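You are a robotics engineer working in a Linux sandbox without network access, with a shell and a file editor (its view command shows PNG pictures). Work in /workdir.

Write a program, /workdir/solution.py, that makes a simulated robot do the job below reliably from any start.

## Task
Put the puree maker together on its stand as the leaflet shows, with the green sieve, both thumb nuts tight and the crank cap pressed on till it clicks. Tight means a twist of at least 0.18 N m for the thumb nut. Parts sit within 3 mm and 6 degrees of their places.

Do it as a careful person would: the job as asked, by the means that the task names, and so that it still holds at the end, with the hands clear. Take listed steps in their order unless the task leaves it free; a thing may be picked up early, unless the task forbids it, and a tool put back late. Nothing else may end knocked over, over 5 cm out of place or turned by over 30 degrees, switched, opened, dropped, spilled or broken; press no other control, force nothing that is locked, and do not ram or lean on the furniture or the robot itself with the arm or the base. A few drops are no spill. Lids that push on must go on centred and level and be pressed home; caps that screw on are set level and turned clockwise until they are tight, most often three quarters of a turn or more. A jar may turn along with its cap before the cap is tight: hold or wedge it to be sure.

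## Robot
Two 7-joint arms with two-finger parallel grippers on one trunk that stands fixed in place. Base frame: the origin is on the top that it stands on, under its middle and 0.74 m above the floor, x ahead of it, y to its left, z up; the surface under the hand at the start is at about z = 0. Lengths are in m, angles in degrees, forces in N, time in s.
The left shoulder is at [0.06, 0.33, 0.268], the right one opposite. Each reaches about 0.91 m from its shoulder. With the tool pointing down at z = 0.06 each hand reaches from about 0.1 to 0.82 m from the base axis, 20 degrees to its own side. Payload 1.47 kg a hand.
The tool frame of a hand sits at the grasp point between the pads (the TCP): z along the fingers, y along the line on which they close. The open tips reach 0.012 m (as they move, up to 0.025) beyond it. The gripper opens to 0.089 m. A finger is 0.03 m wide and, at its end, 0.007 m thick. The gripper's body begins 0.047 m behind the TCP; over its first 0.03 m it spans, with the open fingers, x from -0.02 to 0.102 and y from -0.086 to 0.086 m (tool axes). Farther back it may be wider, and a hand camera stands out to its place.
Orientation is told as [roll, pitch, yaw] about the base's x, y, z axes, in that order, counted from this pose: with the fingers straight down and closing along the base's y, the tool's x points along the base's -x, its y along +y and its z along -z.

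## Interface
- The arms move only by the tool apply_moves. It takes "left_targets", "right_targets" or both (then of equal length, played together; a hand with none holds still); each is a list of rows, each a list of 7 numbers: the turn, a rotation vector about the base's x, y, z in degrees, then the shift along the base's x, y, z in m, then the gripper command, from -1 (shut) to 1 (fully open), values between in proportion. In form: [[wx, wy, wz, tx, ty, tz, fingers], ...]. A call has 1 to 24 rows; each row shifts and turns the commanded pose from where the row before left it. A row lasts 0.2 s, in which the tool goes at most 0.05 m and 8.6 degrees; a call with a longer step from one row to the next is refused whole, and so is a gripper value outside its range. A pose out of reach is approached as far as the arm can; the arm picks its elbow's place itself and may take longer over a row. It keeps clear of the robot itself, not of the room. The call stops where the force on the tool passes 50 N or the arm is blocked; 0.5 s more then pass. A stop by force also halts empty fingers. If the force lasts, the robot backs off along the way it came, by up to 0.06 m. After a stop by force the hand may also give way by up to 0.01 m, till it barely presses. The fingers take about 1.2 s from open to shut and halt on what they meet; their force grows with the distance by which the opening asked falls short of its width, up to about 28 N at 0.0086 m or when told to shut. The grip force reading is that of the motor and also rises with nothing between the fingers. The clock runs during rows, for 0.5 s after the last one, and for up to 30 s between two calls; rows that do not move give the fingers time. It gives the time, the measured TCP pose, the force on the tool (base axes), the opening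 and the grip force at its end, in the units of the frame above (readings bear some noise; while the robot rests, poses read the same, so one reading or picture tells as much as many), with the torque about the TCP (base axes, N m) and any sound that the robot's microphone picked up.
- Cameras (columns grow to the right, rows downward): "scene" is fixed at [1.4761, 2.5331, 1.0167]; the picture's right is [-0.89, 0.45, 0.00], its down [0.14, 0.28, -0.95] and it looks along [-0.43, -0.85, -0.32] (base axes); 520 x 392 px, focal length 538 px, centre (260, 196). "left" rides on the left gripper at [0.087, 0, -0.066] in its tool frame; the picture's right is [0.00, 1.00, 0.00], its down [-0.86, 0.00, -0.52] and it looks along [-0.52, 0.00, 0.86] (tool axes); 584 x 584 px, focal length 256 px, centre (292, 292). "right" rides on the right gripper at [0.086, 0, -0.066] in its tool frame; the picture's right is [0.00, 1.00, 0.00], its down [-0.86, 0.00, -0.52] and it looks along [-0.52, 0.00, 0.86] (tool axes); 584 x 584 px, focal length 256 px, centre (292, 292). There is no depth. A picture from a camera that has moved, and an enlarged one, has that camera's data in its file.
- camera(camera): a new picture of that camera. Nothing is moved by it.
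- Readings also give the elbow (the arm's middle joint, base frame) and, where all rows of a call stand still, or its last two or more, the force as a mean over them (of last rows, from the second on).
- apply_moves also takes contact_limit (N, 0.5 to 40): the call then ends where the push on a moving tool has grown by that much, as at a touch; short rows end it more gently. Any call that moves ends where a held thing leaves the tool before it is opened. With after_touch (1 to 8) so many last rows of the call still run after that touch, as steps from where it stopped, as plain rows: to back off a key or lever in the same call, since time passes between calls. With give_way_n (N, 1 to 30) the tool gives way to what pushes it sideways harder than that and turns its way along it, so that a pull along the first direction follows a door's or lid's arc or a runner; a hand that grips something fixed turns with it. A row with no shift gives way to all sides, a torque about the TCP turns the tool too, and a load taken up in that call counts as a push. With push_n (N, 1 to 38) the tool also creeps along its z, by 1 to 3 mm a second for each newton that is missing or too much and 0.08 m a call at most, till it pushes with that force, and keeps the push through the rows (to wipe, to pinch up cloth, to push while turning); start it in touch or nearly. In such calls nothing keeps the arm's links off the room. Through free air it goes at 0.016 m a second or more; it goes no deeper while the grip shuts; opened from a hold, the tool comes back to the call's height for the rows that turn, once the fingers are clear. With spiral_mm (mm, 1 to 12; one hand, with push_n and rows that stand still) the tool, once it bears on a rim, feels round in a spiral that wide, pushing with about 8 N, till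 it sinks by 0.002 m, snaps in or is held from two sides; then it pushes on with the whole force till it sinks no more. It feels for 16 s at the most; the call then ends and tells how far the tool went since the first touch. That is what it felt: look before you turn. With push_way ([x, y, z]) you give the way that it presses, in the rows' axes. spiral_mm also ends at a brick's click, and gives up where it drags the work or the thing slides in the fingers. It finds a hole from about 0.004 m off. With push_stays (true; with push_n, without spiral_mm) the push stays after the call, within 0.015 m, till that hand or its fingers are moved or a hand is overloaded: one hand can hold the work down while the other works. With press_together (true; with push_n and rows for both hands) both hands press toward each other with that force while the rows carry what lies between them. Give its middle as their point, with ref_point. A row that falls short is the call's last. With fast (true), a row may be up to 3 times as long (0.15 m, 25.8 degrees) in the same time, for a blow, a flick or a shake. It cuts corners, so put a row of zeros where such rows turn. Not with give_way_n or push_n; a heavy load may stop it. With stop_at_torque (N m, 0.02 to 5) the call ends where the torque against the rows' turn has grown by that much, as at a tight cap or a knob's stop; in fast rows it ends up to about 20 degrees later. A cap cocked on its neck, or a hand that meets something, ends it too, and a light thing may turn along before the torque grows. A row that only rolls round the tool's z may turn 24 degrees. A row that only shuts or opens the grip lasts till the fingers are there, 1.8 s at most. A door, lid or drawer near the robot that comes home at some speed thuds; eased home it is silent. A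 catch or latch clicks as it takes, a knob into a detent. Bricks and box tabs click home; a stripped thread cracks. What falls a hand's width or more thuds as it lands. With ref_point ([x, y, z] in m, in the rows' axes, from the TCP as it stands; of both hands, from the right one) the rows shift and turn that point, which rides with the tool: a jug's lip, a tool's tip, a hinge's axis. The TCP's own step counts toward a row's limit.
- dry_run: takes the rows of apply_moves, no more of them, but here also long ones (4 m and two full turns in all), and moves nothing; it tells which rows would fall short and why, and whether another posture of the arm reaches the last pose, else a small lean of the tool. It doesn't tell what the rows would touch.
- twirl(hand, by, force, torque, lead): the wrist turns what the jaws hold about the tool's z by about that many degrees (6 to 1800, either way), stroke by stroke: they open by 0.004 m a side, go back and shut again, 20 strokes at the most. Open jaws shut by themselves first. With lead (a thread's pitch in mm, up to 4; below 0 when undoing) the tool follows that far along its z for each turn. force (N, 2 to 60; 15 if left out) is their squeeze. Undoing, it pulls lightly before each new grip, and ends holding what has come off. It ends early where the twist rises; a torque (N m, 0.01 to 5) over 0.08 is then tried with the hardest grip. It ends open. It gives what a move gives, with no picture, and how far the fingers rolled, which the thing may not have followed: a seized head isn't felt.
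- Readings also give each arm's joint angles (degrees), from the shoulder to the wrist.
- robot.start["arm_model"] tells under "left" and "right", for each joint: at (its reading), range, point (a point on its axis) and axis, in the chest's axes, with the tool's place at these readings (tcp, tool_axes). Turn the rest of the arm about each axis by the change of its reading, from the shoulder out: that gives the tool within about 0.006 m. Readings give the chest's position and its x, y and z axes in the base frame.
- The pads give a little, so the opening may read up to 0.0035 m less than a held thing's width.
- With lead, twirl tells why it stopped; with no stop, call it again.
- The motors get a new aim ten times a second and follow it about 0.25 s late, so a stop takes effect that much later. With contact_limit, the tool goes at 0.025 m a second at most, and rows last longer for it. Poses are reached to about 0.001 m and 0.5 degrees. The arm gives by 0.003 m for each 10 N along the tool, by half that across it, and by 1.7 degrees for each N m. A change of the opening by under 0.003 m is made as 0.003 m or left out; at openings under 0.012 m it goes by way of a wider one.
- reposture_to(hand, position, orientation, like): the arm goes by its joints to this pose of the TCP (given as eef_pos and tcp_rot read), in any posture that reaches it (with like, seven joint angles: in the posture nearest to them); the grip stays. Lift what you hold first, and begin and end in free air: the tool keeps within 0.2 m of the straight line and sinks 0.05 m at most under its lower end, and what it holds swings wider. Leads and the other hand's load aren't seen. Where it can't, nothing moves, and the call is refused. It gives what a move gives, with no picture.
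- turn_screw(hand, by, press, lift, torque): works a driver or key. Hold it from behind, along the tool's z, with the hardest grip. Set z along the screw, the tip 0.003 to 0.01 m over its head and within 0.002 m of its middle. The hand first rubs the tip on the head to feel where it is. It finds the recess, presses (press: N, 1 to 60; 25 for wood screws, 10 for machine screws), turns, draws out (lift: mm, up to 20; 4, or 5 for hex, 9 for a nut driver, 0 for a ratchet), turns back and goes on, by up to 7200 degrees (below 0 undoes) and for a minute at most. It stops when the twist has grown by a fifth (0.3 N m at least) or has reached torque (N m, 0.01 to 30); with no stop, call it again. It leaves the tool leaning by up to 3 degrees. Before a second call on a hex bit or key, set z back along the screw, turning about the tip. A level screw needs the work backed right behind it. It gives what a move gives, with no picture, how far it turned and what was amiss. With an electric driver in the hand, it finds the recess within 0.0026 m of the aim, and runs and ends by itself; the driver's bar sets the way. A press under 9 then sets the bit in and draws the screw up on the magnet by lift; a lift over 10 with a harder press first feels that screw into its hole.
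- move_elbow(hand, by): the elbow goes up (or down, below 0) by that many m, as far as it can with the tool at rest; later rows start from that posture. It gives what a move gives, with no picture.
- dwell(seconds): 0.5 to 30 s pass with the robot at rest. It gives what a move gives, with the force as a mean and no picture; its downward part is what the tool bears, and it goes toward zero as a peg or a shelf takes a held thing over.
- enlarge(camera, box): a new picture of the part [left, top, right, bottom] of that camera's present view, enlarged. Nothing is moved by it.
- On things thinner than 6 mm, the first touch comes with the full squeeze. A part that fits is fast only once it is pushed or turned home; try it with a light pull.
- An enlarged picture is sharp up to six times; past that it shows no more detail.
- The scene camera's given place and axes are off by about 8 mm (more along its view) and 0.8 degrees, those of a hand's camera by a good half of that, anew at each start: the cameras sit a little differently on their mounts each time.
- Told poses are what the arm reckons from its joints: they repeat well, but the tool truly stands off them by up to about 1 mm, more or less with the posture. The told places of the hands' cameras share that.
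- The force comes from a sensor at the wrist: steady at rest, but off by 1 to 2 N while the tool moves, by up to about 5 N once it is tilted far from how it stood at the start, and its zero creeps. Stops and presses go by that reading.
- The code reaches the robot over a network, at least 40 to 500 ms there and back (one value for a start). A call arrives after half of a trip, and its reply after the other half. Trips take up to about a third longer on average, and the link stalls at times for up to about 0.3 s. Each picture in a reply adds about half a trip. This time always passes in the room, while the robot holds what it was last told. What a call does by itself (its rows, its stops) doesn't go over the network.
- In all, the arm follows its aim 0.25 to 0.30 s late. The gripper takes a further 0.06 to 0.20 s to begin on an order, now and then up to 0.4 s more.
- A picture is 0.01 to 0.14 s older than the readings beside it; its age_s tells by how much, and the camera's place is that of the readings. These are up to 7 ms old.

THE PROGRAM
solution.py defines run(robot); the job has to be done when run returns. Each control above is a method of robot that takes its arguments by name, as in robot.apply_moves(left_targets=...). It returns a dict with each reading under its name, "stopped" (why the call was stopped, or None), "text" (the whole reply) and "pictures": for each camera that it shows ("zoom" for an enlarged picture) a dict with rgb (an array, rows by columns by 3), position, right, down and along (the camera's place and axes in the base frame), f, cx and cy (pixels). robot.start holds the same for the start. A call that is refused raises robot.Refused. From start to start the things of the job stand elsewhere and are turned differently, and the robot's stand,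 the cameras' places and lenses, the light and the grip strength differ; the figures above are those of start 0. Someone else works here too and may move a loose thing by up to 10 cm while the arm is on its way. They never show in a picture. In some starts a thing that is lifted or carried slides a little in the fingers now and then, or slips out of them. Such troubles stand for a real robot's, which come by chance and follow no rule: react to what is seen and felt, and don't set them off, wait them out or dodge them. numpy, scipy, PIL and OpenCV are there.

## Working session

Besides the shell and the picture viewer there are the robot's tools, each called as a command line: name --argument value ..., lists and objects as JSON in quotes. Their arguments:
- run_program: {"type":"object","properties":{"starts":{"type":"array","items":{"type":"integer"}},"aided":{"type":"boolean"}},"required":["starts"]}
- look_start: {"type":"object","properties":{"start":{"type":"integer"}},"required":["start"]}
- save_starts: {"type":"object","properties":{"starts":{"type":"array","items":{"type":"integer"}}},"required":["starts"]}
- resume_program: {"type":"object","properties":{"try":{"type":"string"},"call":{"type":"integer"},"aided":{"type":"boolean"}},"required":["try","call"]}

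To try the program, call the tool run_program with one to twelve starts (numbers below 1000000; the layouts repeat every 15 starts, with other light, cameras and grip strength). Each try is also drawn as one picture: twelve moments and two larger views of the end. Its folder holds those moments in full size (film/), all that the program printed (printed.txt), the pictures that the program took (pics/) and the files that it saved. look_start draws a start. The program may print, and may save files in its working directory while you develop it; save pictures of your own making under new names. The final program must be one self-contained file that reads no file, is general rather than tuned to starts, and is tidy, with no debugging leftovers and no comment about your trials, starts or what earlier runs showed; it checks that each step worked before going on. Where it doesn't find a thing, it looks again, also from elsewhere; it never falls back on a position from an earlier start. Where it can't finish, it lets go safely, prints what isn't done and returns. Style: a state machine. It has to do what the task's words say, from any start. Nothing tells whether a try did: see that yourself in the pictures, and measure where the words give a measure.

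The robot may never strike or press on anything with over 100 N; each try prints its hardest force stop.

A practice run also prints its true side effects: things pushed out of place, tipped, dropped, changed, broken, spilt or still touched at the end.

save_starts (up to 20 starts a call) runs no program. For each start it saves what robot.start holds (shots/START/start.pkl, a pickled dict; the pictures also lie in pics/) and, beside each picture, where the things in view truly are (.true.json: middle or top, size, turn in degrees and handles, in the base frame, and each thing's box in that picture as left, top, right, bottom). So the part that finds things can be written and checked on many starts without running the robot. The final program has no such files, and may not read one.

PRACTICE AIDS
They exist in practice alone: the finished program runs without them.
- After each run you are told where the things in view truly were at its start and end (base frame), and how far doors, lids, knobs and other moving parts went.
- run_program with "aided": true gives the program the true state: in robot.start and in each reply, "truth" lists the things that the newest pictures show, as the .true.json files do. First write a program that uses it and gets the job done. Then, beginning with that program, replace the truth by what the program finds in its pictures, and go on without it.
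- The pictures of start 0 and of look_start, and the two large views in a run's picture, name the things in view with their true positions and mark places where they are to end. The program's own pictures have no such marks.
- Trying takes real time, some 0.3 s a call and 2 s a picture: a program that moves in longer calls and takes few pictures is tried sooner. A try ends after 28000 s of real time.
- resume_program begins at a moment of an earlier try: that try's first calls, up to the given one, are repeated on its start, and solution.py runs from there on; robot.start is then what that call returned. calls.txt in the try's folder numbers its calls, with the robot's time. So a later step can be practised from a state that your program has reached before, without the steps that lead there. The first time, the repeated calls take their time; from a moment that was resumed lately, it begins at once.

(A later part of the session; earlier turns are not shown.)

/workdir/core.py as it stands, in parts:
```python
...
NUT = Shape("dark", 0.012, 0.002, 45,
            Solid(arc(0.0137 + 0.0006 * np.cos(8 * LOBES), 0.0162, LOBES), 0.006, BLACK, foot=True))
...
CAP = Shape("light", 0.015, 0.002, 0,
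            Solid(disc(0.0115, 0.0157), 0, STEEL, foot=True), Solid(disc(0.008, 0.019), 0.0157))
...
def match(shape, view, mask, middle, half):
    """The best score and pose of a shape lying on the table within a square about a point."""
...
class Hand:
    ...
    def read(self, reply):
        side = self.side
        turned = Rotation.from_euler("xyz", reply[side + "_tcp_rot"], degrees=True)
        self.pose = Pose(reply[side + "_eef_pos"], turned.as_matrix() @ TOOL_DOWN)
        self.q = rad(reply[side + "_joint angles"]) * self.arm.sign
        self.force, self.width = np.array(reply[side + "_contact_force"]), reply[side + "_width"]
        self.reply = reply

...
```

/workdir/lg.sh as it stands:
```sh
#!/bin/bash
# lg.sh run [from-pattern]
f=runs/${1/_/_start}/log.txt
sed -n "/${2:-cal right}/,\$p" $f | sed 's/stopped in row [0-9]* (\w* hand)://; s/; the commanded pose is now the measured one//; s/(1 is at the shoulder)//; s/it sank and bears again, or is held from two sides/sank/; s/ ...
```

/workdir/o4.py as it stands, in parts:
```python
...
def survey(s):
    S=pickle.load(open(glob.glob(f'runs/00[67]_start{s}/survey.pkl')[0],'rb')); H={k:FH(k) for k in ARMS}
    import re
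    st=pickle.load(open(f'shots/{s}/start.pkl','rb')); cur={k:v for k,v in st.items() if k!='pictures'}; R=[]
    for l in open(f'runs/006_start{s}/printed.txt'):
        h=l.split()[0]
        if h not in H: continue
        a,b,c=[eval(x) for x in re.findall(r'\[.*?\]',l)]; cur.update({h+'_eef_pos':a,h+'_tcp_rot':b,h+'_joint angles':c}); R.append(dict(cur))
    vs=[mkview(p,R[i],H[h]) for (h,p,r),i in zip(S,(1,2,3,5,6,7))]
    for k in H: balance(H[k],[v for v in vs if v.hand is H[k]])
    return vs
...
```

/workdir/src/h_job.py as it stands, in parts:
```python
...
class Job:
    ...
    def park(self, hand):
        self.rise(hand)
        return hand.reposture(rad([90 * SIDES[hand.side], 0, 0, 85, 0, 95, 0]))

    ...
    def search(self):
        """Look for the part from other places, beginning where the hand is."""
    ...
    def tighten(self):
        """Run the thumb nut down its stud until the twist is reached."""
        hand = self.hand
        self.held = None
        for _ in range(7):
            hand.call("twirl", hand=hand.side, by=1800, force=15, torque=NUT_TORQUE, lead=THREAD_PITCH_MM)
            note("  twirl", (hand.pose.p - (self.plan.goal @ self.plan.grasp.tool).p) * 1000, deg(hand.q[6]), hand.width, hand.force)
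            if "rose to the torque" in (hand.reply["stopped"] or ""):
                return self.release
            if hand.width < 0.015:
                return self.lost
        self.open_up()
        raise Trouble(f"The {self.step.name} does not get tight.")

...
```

```bash
cd /workdir
cp -r src tmp/src_v3; ls runs/011_start23; ./lg.sh 011_23 "FIRST" 200; cat > sm.py <<'E'
# summary of runs: python3 sm.py 011
import sys,glob,re,numpy as np
for f in sorted(glob.glob(f'runs/{sys.argv[1]}*/log.txt'),key=lambda f:int(re.search(r'start(\d+)',f)[1])):
    out=[];step=''
    for l in open(f):
        m=re.match(r'(\d+)s c(\d+) v(\d+) +(.*)',l)
        if not m: continue
        t=m[4]; v=m[3]; w=t.split()
        if re.match(r'[A-Z ]+ (left|right) cost',t): step=re.match(r'[A-Z ]+',t)[0].strip().replace(' THUMB NUT','').replace('CRANK CAP','CAP').split()[-1][:6].lower(); 
        num=lambda: [float(x) for x in re.findall(r'-?\d+\.?\d*',t)]
        tag=f'{step}@{v}'
        if 'MOVED' in t and 'MOVED' in t[10:]: out.append(f"{tag} {t[t.index('MOVED'):]}")
        elif w[0]=='hover' and (num()[-1]<.55 or max(map(abs,num()[:2]))>3): out.append(f'{tag} {t}')
        elif w[0]=='down' and (num()[-1]<.5 or max(map(abs,num()[:2]))>1.6): out.append(f'{tag} {t}')
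        elif w[0]=='held' and ('None' in t or num()[1]<.55 or max(map(abs,num()[2:5]))>2.5 or max(map(abs,num()[5:8]))>3): out.append(f'{tag} {t}')
        elif w[0]=='check' and (num()[-1]<.5 or max(map(abs,num()[:3]))>2): out.append(f'{tag} {t}')
        elif w[0]=='touch' and num()[2]>2 and step!='cap' or w[0]=='touch' and num()[2]<-2.5: out.append(f'{tag} touch {num()[:3]}')
        elif w[0]=='SPIRAL': out.append(f'-> {num()[:3]}')
        elif w[0]=='carried' and (w[1]!='True' or w[2]=='None'): out.append(f'{tag} {t[:18]}')
        elif w[0] in('blocked','missed','LOST','put','search','REFUSED','reposture') or w[0]=='missing' and not t.startswith('missing ()'): out.append(f'{tag} {t[:90]}')
        elif w[0]=='*' and w[1]=='dry': out.append(f'{tag} dry') if out[-1:]!=[f'{tag} dry'] else 0
        elif w[0]=='*' and not any(k in t for k in('it sank and','rose to the torque',"twirl  {'fingers","'snap'")): out.append(f"{tag} {t[2:150]}")
        elif w[0]=='cal' and num()[-1]<.75: out.append(t)
    print('==',f.split('/')[1],open(f.replace('log.txt','printed.txt')).read().strip().replace('\n',' | ')[:150]); print('   '+'; '.join(out))
E
python3 sm.py 011
```

```text
calls.txt
film
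film.png
log.txt
pics
printed.txt
solution.py
v
299s c192 v52 FIRST THUMB NUT left cost 1.8  0 [-66 16 -12 135 7 30 65] [-94 -80 41 170 40 87 70] ()
302s c195 v53   hover [-0.24 -0.52] 6.2 0.96
307s c198 v54   down [-0.38 -0.50] 0.01 0.91
310s c201 v55   held 0.0267 1.00 [0.47 -0.12 0.48] [0.00 -0.13 -0.06] 0
316s c203 v55   carried True 0.18 [31 14 -29 -2 -29 -10 27]
316s c204 v56   held 0.0267 1.00 [-0.22 0.00 0.20] [0.03 -0.18 -0.05] 0
318s c206 v56   touch [-0.04 -0.48 -0.25] [0.00 -0.80 0.40]
382s c207 v56    * twirl  {'fingers rolled': 1010.0, 'strokes': 7}
382s c207 v56   twirl [-0.44 -0.30 3.4] 175.1 0.0412 [0.20 -0.50 -0.30]
444s c208 v56    * twirl  {'fingers rolled': 900.0, 'strokes': 6}
444s c208 v56   twirl [-0.34 -0.40 0.64] 175.4 0.0409 [-0.30 -0.40 -0.20]
480s c209 v56    * twirl the twist at the wrist rose to the torque asked for {'fingers rolled': 270.0, 'strokes': 4}
480s c209 v56   twirl [0.06 -0.10 -2.2] 73.1 0.0409 [-0.30 -0.60 0.60]
482s c212 v57   check [0.35 -0.56 -0.19] [-0.16 -0.07 1.2] 0.35
489s c215 v57 end
== 011_start15 The puree maker is assembled.
   paddle@15 dry; paddle@16 dry; paddle@20 held 0.0116 0.54 [1.1 -1.1 -0.22] [-0.03 0.13 -0.42] 0.0100; paddle@22 check [-2.5 -0.82 -0.00] [0.00 0.00 -0.93] 0.60; first@61 down [-0.15 -0.01] 1.1 0.48; first@64 check [0.69 -0.67 0.04] [-0.08 -0.07 3.8] 0.41; -> [0.91, 2.7, 0.0]; cap@87 touch [0.65, 0.33, -3.1]
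== 011_start16 The puree maker is assembled.
   bowl@17 down [-1.7 0.17] 0.0000 0.83; bowl@18 held 0.0058 0.90 [-2.7 -0.07 -0.25] [-0.09 -0.33 0.68] 0; bowl@19 touch [-1.3, 0.6, 4.8]; -> [-0.72, 2.3, -0.94]; hopper@24 held 0.0043 0.38 [0.46 1.4 -0.62] [-0.87 0.41 -0.31] 0.0100; hopper@25 held 0.0040 0.28 [1.3 0.61 -0.13] [-0.17 1.1 0.52] 0.0100; hopper@25 put back; hopper@26 held 0.0040 0.29 [5.7 2.0 -1.3] [-0.95 5.0 -0.21] 0.0100; hopper@27 held 0.0040 0.50 [1.1 0.91 -0.38] [-0.46 1.0 0.37] 0.0100; hopper@33 touch [0.31, -2.2, 27.4]; -> [-0.49, -2.7, -11.1]; sieve@37 down [-2.7 1.3] -0.0000 0.76; paddle@47 MOVED crank); paddle@51 held 0.0115 0.66 [-2.1 -0.02 -0.18] [-0.33 -4.1 -0.48] 0; paddle@52 held 0.0115 0.52 [-0.63 0.29 0.44] [-0.33 -0.43 -0.66] 0.0100; paddle@53 check [-0.04 -0.85 0.21] [-0.66 0.39 -1.8] 0.48; bar@58 touch [0.09, -1.2, 23.4]; -> [1.7, -1.7, -0.69]; first@65 check [-1.1 0.23 0.20] [0.10 0.04 -0.97] 0.37; second@70 touch [-1.1, -0.96, 9.8]; -> [-2.1, -1.5, 0.16]; crank@76 touch [-0.86, -1.1, 10.6]; -> [-0.06, -3.7, -0.56]; cap@81 held 0.0227 0.66 [-1.2 0.68 -0.54] [-0.00 -6.4 -0.05] 0; cap@88 touch [-0.03, 0.13, -3.2]
== 011_start17 The puree maker is assembled.
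   bowl@20 check [-0.99 -0.37 -2.1] [-0.83 -0.21 -0.0000] 0.97; sieve@31 held 0.0123 1.00 [0.12 -0.01 5.6] [-0.11 0.70 -0.00] 0; paddle@33 MOVED second thumb nut); paddle@39 check [-1.2 1.5 -0.40] [0.48 -0.17 -0.04] 0.43; bar@50 touch [-0.23, -0.31, 24.3]; -> [-0.73, 0.69, 0.78]; second@62 touch [0.15, -0.74, 9.6]; -> [-1.8, 1.2, 0.15]; crank@68 held 0.0199 0.39 [-3.4 -0.17 1.5] [1.4 -6.1 0.66] 0.0100; crank@74 touch [-2.0, -0.26, 7.7]; -> [-3.2, -3.2, -2.2]; cap@80 held 0.0228 0.52 [-0.03 0.01 0.03] [-0.03 0.02 0.00] 0.0100; cap@80 touch [-0.05, -0.41, -2.7]
== 011_start18 The puree maker is assembled.
   @8 apply_moves  {'right hand out of reach, approached as far as the arm can': 'row 10 (row 10: the arm would meet the other arm; short by 0.006 m and 5; @9 apply_moves  {'right hand out of reach, approached as far as the arm can': 'row 1 (row 1: the arm would meet the other arm; short by 0.008 m and 8.0; hopper@25 touch [-0.26, -0.05, 28.4]; -> [-0.46, 0.05, -9.8]; paddle@36 dry; paddle@36 apply_moves  {'right hand out of reach, approached as far as the arm can': 'row 2 (row 2: the arm would meet the other arm; short by 0.028 m and 0.0; paddle@36 carried False None; paddle@36 put back; paddle@37 held 0.0117 0.67 [1.2 -0.11 10.1] [0.04 0.25 0.59] 0.0100; paddle@37 dry; paddle@37 carried True None ; paddle@39 check [-1.4 0.83 0.00] [0.00 -0.00 -0.00] 0.46; paddle@45 check [-0.91 -0.20 0.88] [-0.18 -0.04 -2.0] 0.49; paddle@45 reposture right 2 0.23; paddle@45 REFUSED reposture_to it found no way there; nothing moved; paddle@45 reposture right 3 0.21; bar@49 dry; bar@49 reposture right 2 0.24; bar@49 REFUSED reposture_to it found no way there; nothing moved; bar@49 reposture right 3 0.25; bar@49 carried True None ; bar@50 held 0.0160 0.54 [4.3 -0.01 6.4] [-0.00 11.4 0.09]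 0.0100; bar@50 apply_moves  {'right hand out of reach, approached as far as the arm can': 'row 1 (row 1: the arm would meet the other arm; short by 0.022 m and 1.0; bar@50 touch [0.41, 0.63, 45.6]; -> [0.51, 3.8, 2.1]; bar@50 apply_moves  {'right hand out of reach, approached as far as the arm can': 'row 1 (row 1: the arm would meet the other arm; short by 0.03 m and 0.0 ; bar@51 check [-1.0 0.34 0.78] [-0.18 -0.18 0.30] 0.47; bar@51 apply_moves  {'right hand out of reach, approached as far as the arm can': 'row 1 (row 1: the arm would meet the other arm; short by 0.006 m and 0.0; bar@51 reposture right 3 0.18; second@69 check [-0.43 -0.56 0.57] [-0.01 0.01 1.9] 0.40; crank@74 held 0.0250 0.82 [-0.50 -0.02 -0.06] [0.41 -3.6 2.6] 0; cap@80 touch [-0.38, 0.1, -3.3]
== 011_start19 The puree maker is assembled.
   second@16 hover [0.25 0.76] 6.3 0.41; second@18 held 0.0289 0.48 [0.10 -0.35 -0.13] [-0.08 -0.58 -0.02] 0.0100; second@18 dry; second@18 apply_moves stopped in row 3 (left hand): the arm was blocked (arm near the other arm); the commanded pose is now the measured one {'left hand out o; second@18 reposture left 1 0.10; second@18 reposture_to  {'stops so far': 1}; second@18 apply_moves  {'stops so far': 1}; second@18 carried True None ; second@19 held 0.0289 0.33 [2.4 -0.63 -0.61] [0.38 6.9 -0.22] 0.0100; second@19 apply_moves  {'stops so far': 1}; second@19 apply_moves  {'stops so far': 1}; second@19 apply_moves  {'stops so far': 1}; second@19 apply_moves  {'stops so far': 1}; second@20 apply_moves  {'stops so far': 1}; second@20 reposture_to  {'stops so far': 1}; second@20 apply_moves  {'stops so far': 1}; bowl@21 apply_moves  {'stops so far': 1}; bowl@22 apply_moves  {'stops so far': 1}; bowl@22 apply_moves  {'stops so far': 1}; bowl@23 apply_moves  {'stops so far':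 1}; bowl@23 apply_moves  {'stops so far': 1}; bowl@24 apply_moves  {'stops so far': 1}; bowl@25 apply_moves  {'stops so far': 1}; bowl@25 apply_moves touched {'stops so far': 1}; bowl@25 apply_moves  {'stops so far': 1}; bowl@25 apply_moves  {'stops so far': 1}; bowl@26 apply_moves  {'stops so far': 1}; bowl@26 reposture_to  {'stops so far': 1}; bowl@26 apply_moves  {'stops so far': 1}; hopper@27 apply_moves  {'stops so far': 1}; hopper@28 apply_moves  {'stops so far': 1}; hopper@28 apply_moves  {'stops so far': 1}; hopper@29 apply_moves  {'stops so far': 1}; hopper@29 apply_moves  {'stops so far': 1}; hopper@30 apply_moves  {'stops so far': 1}; hopper@31 apply_moves  {'stops so far': 1}; hopper@31 apply_moves touched {'stops so far': 1}; hopper@31 apply_moves  {'stops so far': 1}; hopper@31 apply_moves  {'stops so far': 1}; hopper@32 apply_moves  {'stops so far': 1}; hopper@32 reposture_to  {'stops so far': 1}; hopper@32 apply_moves  {'stops so far': 1}; sieve@33 apply_moves  {'stops so far': 1}; sieve@34 apply_moves  {'stops so far': 1}; sieve@34 apply_moves  {'stops so far': 1}; sieve@35 apply_moves  {'stops so far': 1}; sieve@35 apply_moves  {'stops so far': 1}; sieve@36 apply_moves  {'stops so far': 1}; sieve@37 apply_moves  {'stops so far': 1}; sieve@37 apply_moves touched {'stops so far': 1}; sieve@37 apply_moves  {'stops so far': 1}; sieve@37 apply_moves  {'stops so far': 1}; sieve@38 apply_moves  {'stops so far': 1}; sieve@38 reposture_to  {'stops so far': 1}; sieve@38 reposture_to  {'stops so far': 1}; sieve@38 reposture_to  {'stops so far': 1}; sieve@38 reposture_to  {'stops so far': 1}; sieve@38 apply_moves  {'stops so far': 1}; paddle@39 apply_moves  {'stops so far': 1}; paddle@40 apply_moves  {'stops so far': 1}; paddle@40 apply_moves  {'stops so far': 1};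 paddle@41 down [0.01 0.71] -0.19 0.47; paddle@41 apply_moves  {'stops so far': 1}; paddle@41 apply_moves  {'stops so far': 1}; paddle@42 apply_moves  {'stops so far': 1}; paddle@43 apply_moves  {'stops so far': 1}; paddle@43 apply_moves touched {'stops so far': 1}; paddle@43 apply_moves  {'stops so far': 1}; paddle@43 apply_moves  {'stops so far': 1}; paddle@44 check [0.80 -2.2 0.22] [-0.28 0.40 -0.10] 0.39; paddle@44 apply_moves  {'stops so far': 1}; paddle@44 reposture_to  {'stops so far': 1}; paddle@44 apply_moves  {'stops so far': 1}; bar@45 apply_moves  {'stops so far': 1}; bar@46 apply_moves  {'stops so far': 1}; bar@46 apply_moves  {'stops so far': 1}; bar@47 apply_moves  {'stops so far': 1}; bar@47 apply_moves  {'stops so far': 1}; bar@48 apply_moves  {'stops so far': 1}; bar@49 apply_moves  {'stops so far': 1}; bar@49 apply_moves touched {'stops so far': 1}; bar@49 touch [-0.97, 0.97, 23.4]; bar@49 apply_moves  {'stops so far': 1}; -> [-1.7, 1.2, -2.2]; bar@49 apply_moves  {'stops so far': 1}; bar@49 apply_moves  {'stops so far': 1}; bar@50 check [0.18 -0.08 0.25] [0.07 -0.45 0.20] 0.38; bar@50 apply_moves  {'stops so far': 1}; bar@50 reposture_to  {'stops so far': 1}; bar@50 apply_moves  {'stops so far': 1}; first@51 apply_moves  {'stops so far': 1}; first@52 apply_moves  {'stops so far': 1}; first@52 apply_moves  {'stops so far': 1}; first@53 apply_moves  {'stops so far': 1}; first@53 apply_moves  {'stops so far': 1}; first@54 apply_moves  {'stops so far': 1}; first@55 apply_moves  {'stops so far': 1}; first@55 apply_moves touched {'stops so far': 1}; first@55 touch [-0.27, 1.1, 9.1]; first@55 apply_moves touched {'stops so far': 1}; -> [-2.5, 0.58, -0.25]; first@55 twirl  {'stops so far': 1, 'fingers rolled': 1050.0, 'strokes': 7}; first@55 twirl  {'stops so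 far': 1, 'fingers rolled': 900.0, 'strokes': 6}; first@55 apply_moves  {'stops so far': 1}; first@55 apply_moves  {'stops so far': 1}; first@56 apply_moves  {'stops so far': 1}; first@56 reposture_to  {'stops so far': 1}; first@56 reposture_to  {'stops so far': 1}; first@56 reposture_to  {'stops so far': 1}; first@56 reposture_to  {'stops so far': 1}; first@56 apply_moves  {'stops so far': 1}; second@57 apply_moves  {'stops so far': 1}; second@58 apply_moves  {'stops so far': 1}; second@58 apply_moves  {'stops so far': 1}; second@59 apply_moves  {'stops so far': 1}; second@59 apply_moves  {'stops so far': 1}; second@60 apply_moves  {'stops so far': 1}; second@61 apply_moves  {'stops so far': 1}; second@61 apply_moves touched {'stops so far': 1}; second@61 twirl  {'stops so far': 1, 'fingers rolled': 1190.0, 'strokes': 7}; second@61 twirl  {'stops so far': 1, 'fingers rolled': 900.0, 'strokes': 6}; second@61 apply_moves  {'stops so far': 1}; second@61 apply_moves  {'stops so far': 1}; second@62 check [-0.61 0.16 0.31] [0.05 -0.01 5.2] 0.40; second@62 apply_moves  {'stops so far': 1}; second@62 reposture_to  {'stops so far': 1}; second@62 reposture_to  {'stops so far': 1}; second@62 reposture_to  {'stops so far': 1}; second@62 reposture_to  {'stops so far': 1}; second@62 apply_moves  {'stops so far': 1}; crank@63 apply_moves  {'stops so far': 1}; crank@64 apply_moves  {'stops so far': 1}; crank@64 apply_moves  {'stops so far': 1}; crank@65 apply_moves  {'stops so far': 1}; crank@65 apply_moves  {'stops so far': 1}; crank@66 apply_moves  {'stops so far': 1}; crank@67 apply_moves  {'stops so far': 1}; crank@67 apply_moves touched {'stops so far': 1}; crank@67 apply_moves  {'stops so far': 1}; crank@67 apply_moves  {'stops so far': 1}; crank@68 apply_moves  {'stops so far':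 1}; crank@68 reposture_to  {'stops so far': 1}; crank@68 apply_moves  {'stops so far': 1}; cap@69 apply_moves  {'stops so far': 1}; cap@70 apply_moves  {'stops so far': 1}; cap@70 apply_moves  {'stops so far': 1}; cap@71 apply_moves  {'stops so far': 1}; cap@71 apply_moves  {'stops so far': 1}; cap@72 apply_moves  {'stops so far': 1}; cap@73 apply_moves  {'stops so far': 1}; cap@73 apply_moves touched {'stops so far': 1}; cap@73 apply_moves  {'stops so far': 1}; cap@73 apply_moves  {'stops so far': 1}; cap@73 apply_moves  {'stops so far': 1}; cap@74 apply_moves  {'stops so far': 1}; cap@74 reposture_to  {'stops so far': 1}; cap@74 reposture_to  {'stops so far': 1}
== 011_start23 The first thumb nut does not sit in its place. | Not done: first thumb nut, second thumb nut, crank, crank cap.
   bowl@20 check [-0.64 0.93 -2.2] [-0.13 0.79 0.0000] 1.00; paddle@37 held 0.0115 0.51 [0.10 -0.13 -0.10] [0.06 -0.06 0.17] 0.0100; paddle@38 check [-0.94 -1.1 2.3] [0.83 0.19 -0.88] 0.35; bar@39 dry; bar@50 held 0.0161 0.54 [-0.19 -0.06 -0.29] [-0.01 0.24 -0.05] 0.0100; bar@51 check [0.09 -0.32 0.37] [-0.01 0.56 0.27] 0.41; first@57 check [0.35 -0.56 -0.19] [-0.16 -0.07 1.2] 0.35
```

```bash
cd /workdir; ls; wc -l src/*.py; cat build.py; cat t_dev.py
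```

```text
build.py
c1.py
c2.py
core.py
dev.py
dims.py
g1.py
g2.py
g3.py
g4.py
kin.py
kin2.py
lg.sh
lib0.py
log.txt
mont.py
o1.py
o2.py
o3.py
o4.py
o5.py
o6.py
o7.py
off.py
pics
runs
rv.py
shots
show_truth.py
sm.py
solution.py
src
start0
t_dev.py
t_probe.py
t_survey.py
tmp
v1.py
v2.py
   97 src/a_base.py
   82 src/b_kin.py
  151 src/c_shape.py
  188 src/d_view.py
  143 src/e_scene.py
  113 src/f_hand.py
  220 src/g_plan.py
  353 src/h_job.py
 1347 total
import sys,glob,re
src=''.join(open(f).read() for f in sorted(glob.glob('/workdir/src/*.py')))
clean=re.sub(r'(?m)^ *note\(.*\n','',src)
open('/workdir/core.py','w').write(clean)
for f in sys.argv[1:]: src+='\n\n'+open(f).read()
open('/workdir/solution.py','w').write(src if sys.argv[1:] else clean)
import pickle as _pk, os as _os
_LOG=open('log.txt','w'); _N=[0]; _JOB=[None]; _T=[0]
def _fmt(a):
    if isinstance(a,np.ndarray): return '['+' '.join(_fmt(x) for x in a.ravel().tolist())+']'
    if isinstance(a,(float,np.floating)): return f'{a:.4f}' if 0<abs(a)<0.1 and abs(a*1e4-round(a*1e4))<1e-6 else f'{a:.1f}' if abs(a)>1 else f'{a:.2f}'
    if isinstance(a,(list,tuple)): return '('+', '.join(_fmt(x) for x in a)+')'
    return str(a)
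def note(*a):
    a=['touched' if isinstance(x,str) and 'as much as was asked' in x else x for x in a]
    print(f'{_T[0]:.0f}s c{_C[0]} v{_N[0]}',*[_fmt(x) for x in a],file=_LOG,flush=True)
_C=[0]
class _Proxy:
    def __init__(s,r): s._r=r; s.start=r.start; s.Refused=r.Refused; s.truth=None
    def __getattr__(s,n):
        f=getattr(s._r,n)
        def g(**k):
            _C[0]+=1
            try: r=f(**k)
            except s.Refused as e: note('REFUSED',n,str(e)[:200]); raise
            if 't' in r: _T[0]=r['t']
            if 'truth' in r: s.truth=r['truth']
            if r.get('pictures'): s.pic=next(iter(r['pictures'].values()))
            extra={k:v for k,v in r.items() if not k.startswith(('left_','right_','chest','stopped')) and 'joints allow' not in k and 'times; it' not in k and k not in('t','text','stopped','pictures','truth','taken')}
            if n not in('dry_run',) and (extra or (r.get('stopped') and 'as much as was asked' not in r['stopped'])): note('   *',n,(r.get('stopped') or '')[:140],str(extra)[:260])
            if n=='dry_run' and 'short' in r['text']: note('   * dry',r['text'][:160])
            return r
        return g
_look=Hand.look
def _look2(self,points=None,margin=0.008):
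    v=_look(self,points,margin); _N[0]+=1; j=_JOB[0]
    _os.makedirs('v',exist_ok=True); pic=dict(self.robot.pic); cv2.imwrite(f'v/{_N[0]:03d}.png',pic.pop('rgb')[...,::-1])
    P=lambda p:None if p is None else (p.p,p.R)
    import sys; fn=[sys._getframe(i).f_code.co_name for i in(1,2)]
    _pk.dump(dict(pic=pic,side=self.side,tool=P(self.pose),width=self.width,limbs=v.limbs,mount=P(self.mount),gain=self.gain,stand=P(self.stand),truth=self.robot.truth,fn=fn,
        step=j.todo[0].name if j.todo else None,held=P(j.held),things={t.name:(P(t.pose),0) for t in j.scene.things},leaflet=P(j.scene.leaflet),goal=P(j.plan.goal) if j.plan else None),open(f'v/{_N[0]:03d}.pkl','wb'))
    return v
Hand.look=_look2
def run(robot):
    _JOB[0]=Job(_Proxy(robot))
    _JOB[0].run(); note('end')
```

```bash
cd /workdir; cat src/a_base.py src/b_kin.py src/c_shape.py
```

```text
"""Assemble the puree maker on its stand, in the order of the leaflet.

The hand cameras find the parts by colour and shape and measure them by fitting outline models.
Each camera is calibrated on the stand before its hand is used.  A state machine (class Job)
fetches one part after the other, seats it by sight and feel, and checks it before going on.
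Lengths are in metres, angles in radians unless a name says otherwise.
"""
from copy import copy
from dataclasses import dataclass, field, replace
from functools import cached_property
from itertools import chain, islice, product

import cv2
import numpy as np
from scipy.spatial import Delaunay, cKDTree
from scipy.spatial.transform import Rotation

rad, deg = np.radians, np.degrees
UP = np.array([0.0, 0.0, 1.0])
TOOL_DOWN = np.diag([-1.0, 1.0, -1.0])


# ---------------------------------------------------------------- geometry

def norm(v):
    return np.linalg.norm(v, axis=-1)


def unit(v):
    return v / np.maximum(norm(v), 1e-12)[..., None]


def wrap(angle, period=2 * np.pi):
    return (angle + period / 2) % period - period / 2


def turn(axis, angle):
    """Rotation matrices about coordinate axis 0, 1 or 2, for one angle or an array of them."""
    angle = np.asarray(angle, float)
    i, j = (axis + 1) % 3, (axis + 2) % 3
    m = np.zeros(angle.shape + (3, 3))
    m[..., axis, axis] = 1
    m[..., i, i] = m[..., j, j] = np.cos(angle)
    m[..., j, i] = np.sin(angle)
    m[..., i, j] = -m[..., j, i]
    return m


def rotvec(matrix):
    return Rotation.from_matrix(matrix).as_rotvec()


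def rotmat(vector):
    return cv2.Rodrigues(np.asarray(vector, float))[0]


class Pose:
    """A rigid transform: position p and rotation R."""

    def __init__(self, p=(0, 0, 0), R=None):
        self.p = np.array(p, float)
        self.R = np.eye(3) if R is None else np.array(R, float)

    @staticmethod
    def level(x, y, z=0.0, yaw=0.0):
        return Pose((x, y, z), turn(2, yaw))

    def __matmul__(self, other):
        return Pose(self(other.p), self.R @ other.R)

    def __call__(self, points):
        return np.asarray(points) @ self.R.T + self.p

    def inverse(self):
        return Pose(-self.p @ self.R, self.R.T)

    def shifted(self, by):
        return Pose(self.p + by, self.R)

    def at_height(self, z):
        return Pose((self.p[0], self.p[1], z), self.R)

    def toward(self, other, share):
        return Pose(self.p + share * (other.p - self.p), rotmat(share * rotvec(other.R @ self.R.T)) @ self.R)

    @property
    def yaw(self):
        return np.arctan2(self.R[1, 0] - self.R[0, 1], self.R[0, 0] + self.R[1, 1])

    @property
    def tilt(self):
        return np.arccos(np.clip(self.R[2, 2], -1, 1))


def tool_at(position, yaw):
    """The tool pointing down, its camera looking in the direction yaw."""
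    return Pose(position, turn(2, yaw) @ TOOL_DOWN)


# ---------------------------------------------------------------- kinematics

class Arm:
    """Forward and closed-form inverse kinematics, with all joints counted about +z or +y."""

    def __init__(self, model, chest):
        points, axes = np.array(model["point"]), unit(np.array(model["axis"]))
        tcp, frame = np.array(model["tcp"]), np.array(model["tool_axes"]).T
        for i, reading in enumerate(rad(model["at"])):
            back = rotmat(-reading * axes[i])
            points[i + 1:] = (points[i + 1:] - points[i]) @ back.T + points[i]
            axes[i + 1:] = axes[i + 1:] @ back.T
            tcp, frame = back @ (tcp - points[i]) + points[i], back @ frame
        self.sign = np.sign(axes.sum(1))
        self.low, self.high = np.sort(rad(model["range"]) * self.sign[:, None]).T
        self.shoulder = points[0] + chest
        self.upper, self.fore, self.hand = (
            link * (1, 0, 1) for link in (points[3] - points[0], points[4] - points[3], tcp - points[4]))
        self.flange = np.round(frame)

    def forward(self, q):
        """Elbow, wrist and TCP positions and the tool's rotation."""
        q = np.asarray(q)
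        m = turn(2, q[..., 0]) @ turn(1, q[..., 1]) @ turn(2, q[..., 2])
        elbow = self.shoulder + m @ self.upper
        m = m @ turn(1, q[..., 3])
        wrist = elbow + m @ self.fore
        m = m @ turn(2, q[..., 4]) @ turn(1, q[..., 5])
        return elbow, wrist, wrist + m @ self.hand, m @ turn(2, q[..., 6]) @ self.flange

    def tool(self, q):
        return Pose(*self.forward(q)[2:])

    def limbs(self, q):
        """Spheres (x, y, z, radius) along the arm, from its foot to the gripper's body."""
        elbow, wrist, tcp, frame = self.forward(q)
        joints = [self.shoulder * (1, 1, 0), self.shoulder, elbow, wrist, tcp - 0.25 * frame[:, 2],
                  tcp - 0.11 * frame[:, 2]]
        return np.concatenate([np.c_[np.linspace(a, b, n), np.full(n, r)] for a, b, n, r in zip(
            joints, joints[1:], (7, 7, 8, 2, 4), (0.065, 0.065, 0.055, 0.05, 0.05))])

    def postures(self, pose):
        """The joint angles that reach a pose, sampled over the last joint's range."""
        q7 = rad(np.arange(-170, 171, 5.0))
        m6 = pose.R @ self.flange.T @ turn(2, -q7)
        wrist, hinge = pose.p - self.shoulder - m6 @ self.hand, m6[..., 1]
        a, b = norm(self.upper), norm(self.fore)
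        bend = (norm(wrist) ** 2 - a * a - b * b) / (2 * a * b)
        q4 = (np.arccos(bend.clip(-1, 1)) + np.arctan2(self.upper[0], self.upper[2])
              - np.arctan2(self.fore[0], self.fore[2]))
        elbow = turn(1, q4)
        line, forearm = unit(self.upper + elbow @ self.fore), elbow[..., 2]
        along = (line * forearm).sum(1)
        across = forearm - along[:, None] * line
        local = np.stack([line, unit(across), np.cross(line, unit(across))], -2)
        wrist = unit(wrist)
        lean = (wrist * hinge).sum(1)
        side = hinge - lean[:, None] * wrist
        swivel = -along * lean / np.maximum(norm(across) * norm(side), 1e-9)
        possible = (abs(bend) < 1) & (abs(swivel) < 1)
        rest = np.sqrt((1 - swivel ** 2).clip(0))[:, None] * np.cross(wrist, unit(side))
        found = []
        for branch in (1, -1):
            out = swivel[:, None] * unit(side) + branch * rest
            m3 = np.stack([wrist, out, np.cross(wrist, out)], -1) @ local
            n = np.swapaxes(m3 @ elbow, 1, 2) @ m6
            q5, q6 = np.arctan2(-n[:, 0, 1], n[:, 1, 1]), np.arctan2(-n[:, 2, 0], n[:, 2, 2])
            for s in (1, -1):
                q = np.c_[np.arctan2(s * m3[:, 1, 2], s * m3[:, 0, 2]), s * np.arccos(m3[:, 2, 2].clip(-1, 1)),
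                          np.arctan2(s * m3[:, 2, 1], -s * m3[:, 2, 0]), q4, q5, q6, q7]
                found.append(q[possible & ((q > self.low) & (q < self.high)).all(1)])
        return np.concatenate(found)

    def strain(self, q):
        """A cost that grows near the joints' ends, with a stretched arm and with the elbow's swivel."""
        room = np.minimum(q - self.low, self.high - q)
        near_end = (np.maximum(0, 1 - room / rad([25, 35, 25, 14, 12, 15, 35])) ** 2).sum(-1)
        stretched = np.maximum(0, 1 - (q[..., 3] - rad(22)) / rad(35)) ** 2
        swivel = np.sin(q[..., 4]) ** 2 + 0.3 * q[..., 2] ** 2
        return 4 * near_end + 4 * stretched + swivel


# ---------------------------------------------------------------- shapes

FAR, ALL, NEAR = -1, 0, 1
# Colour weights under which a face is brighter than what lies around it.
YELLOW, GREEN, RED, WHITE = (0.5, 0.5, -1.2), (-1, 1, 0), (1, -1.2, 0), (0, 0, 1)
STEEL, BLACK, PALE = (-0.3, 0, 1), (-0.5, -0.5, 0), (1, 0, 0)


def arc(radius, z, angles, x=0.0, y=0.0):
    return np.stack(np.broadcast_arrays(x + radius * np.cos(angles), y + radius * np.sin(angles), z), 1)


def disc(radius, z, x=0.0, y=0.0, sides=None):
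    """A polygon whose sides touch the circle, the first of them facing +x."""
    sides = sides or 4 * int(np.clip(radius / 0.0012, 4, 18))
    return arc(radius / np.cos(np.pi / sides), z, (np.arange(sides) - 0.5) * 2 * np.pi / sides, x, y)


def hole(*args, **options):
    return disc(*args, **options)[::-1]


def slab(x0, x1, half_width, z, corner=0.0):
    quarter = np.linspace(0, np.pi / 2, 4 if corner else 1)
    w = half_width - corner
    centres = [(x1 - corner, w), (x0 + corner, w), (x0 + corner, -w), (x1 - corner, -w)]
    return np.concatenate([arc(corner, z, quarter + k * np.pi / 2, *c) for k, c in enumerate(centres)])


@dataclass
class Solid:
    """A convex prism under a counter-clockwise outline; a clockwise outline is a hole.

    Its top edge shows in the given tone on the side named by rim, its lower edge if foot is set.
    """
    top: np.ndarray
    low: float = 0.0
    tone: tuple = None
    rim: int = FAR
    foot: bool = False

    @property
    def filled(self):
        return cv2.contourArea(self.top[:, :2].astype(np.float32), oriented=True) > 0

    @property
    def corners(self):
        return np.r_[self.top, self.top * (1, 1, 0) + self.low * UP]

    def border(self):
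        """Points along the outline and the outward normals there."""
        sides = np.roll(self.top, -1, 0) - self.top
        spacing = np.clip(norm(sides).sum() / 40, 0.001, 0.006)
        counts = np.maximum(1, np.round(norm(sides) / spacing)).astype(int)
        shares = np.concatenate([(np.arange(n) + 0.5) / n for n in counts])
        sides = np.repeat(sides, counts, 0)
        return np.repeat(self.top, counts, 0) + shares[:, None] * sides, unit(np.cross(sides, UP))

    def covers(self, points):
        outline = (1000 * self.top[:, :2]).astype(np.float32)
        inside = [cv2.pointPolygonTest(outline, tuple(1000 * p[:2]), True) > -0.5 for p in points]
        return np.array(inside) & (points[:, 2] > self.low - 0.001) & (points[:, 2] < self.top[:, 2].max() + 0.001)


class Shape:
    """The model of a thing, made of solids.

    It is searched for by its colour on a map of the given level and cell size.
    Its form repeats after so many degrees, 0 if it is round.
    """

    def __init__(self, colour, level, cell, repeat, *solids):
        self.colour, self.level, self.cell, self.repeat = colour, level, cell, rad(repeat)
        self.solids = [solid for solid in solids if solid.filled]
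        self.holes = [solid for solid in solids if not solid.filled]
        self.cloud = np.concatenate([solid.border()[0] for solid in self.solids])
        self.radius, self.height = norm(self.cloud[:, :2]).max(), self.cloud[:, 2].max()
        edges = []
        for solid in solids:
            if solid.tone is None:
                continue
            points, normals = solid.border()
            for line, side in [(points, solid.rim)] + solid.foot * [(points * (1, 1, 0) + solid.low * UP, NEAR)]:
                free = np.ones(len(line), bool)
                for other in self.solids:
                    if other is not solid and solid.filled:
                        free &= ~other.covers(line)
                edges.append(np.c_[line, normals, np.tile((*solid.tone, side), (len(line), 1))][free])
        self.points, self.normals, self.tones, self.sides = np.split(np.concatenate(edges), [3, 6, 9], 1)
        steps = int(np.ceil(self.repeat * self.radius / (3 * cell)))
        self.templates = [(yaw, self.template(yaw)) for yaw in np.linspace(0, self.repeat, steps, False)]
        self.templates = self.templates or [(0.0, self.template(0.0))]

    def template(self, yaw):
        """A kernel that answers to the thing's plan on a bare surround."""
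        half = int(self.radius / self.cell) + 6
        plan = np.zeros((2, 2 * half + 1, 2 * half + 1), np.uint8)
        for solid in self.solids + self.holes:
            cells = (solid.top @ turn(2, yaw).T)[:, :2] / self.cell + half
            cv2.fillPoly(plan[int(not solid.filled)], [np.round(16 * cells).astype(np.int32)], 1, shift=4)
        inside = (cv2.distanceTransform(plan[0], cv2.DIST_L2, 3) > 1.2) & (plan[1] == 0)
        away = cv2.distanceTransform(1 - plan[0], cv2.DIST_L2, 3)
        around = (away > 1.2) & (away < 4.5)
        return (inside / inside.sum() - around / around.sum()).astype(np.float32) / 2


POST, STUD_TIP = 0.085, 0.1428
ENDS = (-POST, POST)
LOBES = np.linspace(0, 2 * np.pi, 48, False)
BLADE = Pose(0.002 * UP, turn(0, rad(21)))(
    np.r_[arc(0.038, 0.0, rad(np.linspace(0, 72, 7))), [(0.008, 0.008, 0), (0.008, 0, 0)]])

STAND = Shape(
    "mint", 0.012, 0.005, 180,
    Solid(slab(-0.1148, 0.1148, 0.0648, 0.011, 0.025), 0, GREEN),
    Solid(disc(0.0422, 0.0176), 0.012, PALE), Solid(hole(0.038, 0.0176), 0.012, PALE),
    *(Solid(disc(0.0042, 0.0134, x, y), 0.012, (1, -1, 0), foot=True) for x in ENDS for y in (-0.042, 0.042)),
    *(Solid(disc(0.0074, 0.1117, x), 0.012, WHITE, NEAR) for x in ENDS),
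    *(Solid(disc(0.004, STUD_TIP, x), 0.1117) for x in ENDS))
BOWL = Shape("yellow", 0.045, 0.004, 0, Solid(disc(0.05, 0.052), 0, YELLOW), Solid(hole(0.034, 0.003)))
HOPPER = Shape(
    "light", 0.05, 0.004, 180,
    Solid(disc(0.064, 0.05), 0, WHITE), Solid(hole(0.04, 0.003)),
    *(Solid(slab(x, x + 0.023, 0.011, 0.0497), 0.044, WHITE) for x in (-POST, POST - 0.023)),
    *(Solid(disc(0.013, 0.05, x), 0.044, WHITE, ALL) for x in ENDS),
    *(Solid(hole(0.0045, 0.05, x), 0.044, WHITE, ALL) for x in ENDS))
SIEVE, COARSE_SIEVE = (
    Shape(colour, 0.003, 0.004, 0, Solid(disc(0.041, 0.0027), 0, tone), Solid(disc(0.0065, 0.018)))
    for colour, tone in (("green", GREEN), ("red", RED)))
PADDLE = Shape(
    "dark", 0.012, 0.0025, 120,
    *(Solid(BLADE @ turn(2, rad(k)).T, 0, BLACK, ALL) for k in (0, 120, 240)),
    Solid(disc(0.012, 0.021)), Solid(disc(0.0055, 0.076)), Solid(disc(0.0027, 0.088), 0.076, STEEL, ALL))
BAR = Shape(
    "light", 0.007, 0.0025, 180,
    Solid(slab(-POST, POST, 0.0076, 0.0067), 0, STEEL, ALL),
    Solid(disc(0.0123, 0.0158), 0, STEEL, ALL), Solid(hole(0.0063, 0.0158), 0, STEEL, ALL),
    *(Solid(disc(0.0114, 0.0073, x), 0, STEEL, ALL) for x in ENDS),
    *(Solid(hole(0.0045, 0.0073, x), 0, STEEL, ALL) for x in ENDS))
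NUT = Shape("dark", 0.012, 0.002, 45,
            Solid(arc(0.0137 + 0.0006 * np.cos(8 * LOBES), 0.0162, LOBES), 0.006, BLACK, foot=True))
CRANK = Shape(
    "red", 0.012, 0.0025, 360,
    Solid(disc(0.012, 0.012), 0, RED, foot=True), Solid(hole(0.0051, 0.012, sides=6), 0, PALE, ALL),
    Solid(slab(0, 0.06, 0.008, 0.0068), 0.0008, RED, foot=True),
    Solid(disc(0.0098, 0.0375, 0.052), 0.007, RED), Solid(disc(0.005, 0.04, 0.052), 0.0375))
CAP = Shape("light", 0.015, 0.002, 0,
            Solid(disc(0.0115, 0.0157), 0, STEEL, foot=True), Solid(disc(0.008, 0.019), 0.0157))
CROCK = Shape("blue", 0.075, 0.005, 0, Solid(disc(0.073, 0.085), 0, STEEL))
```

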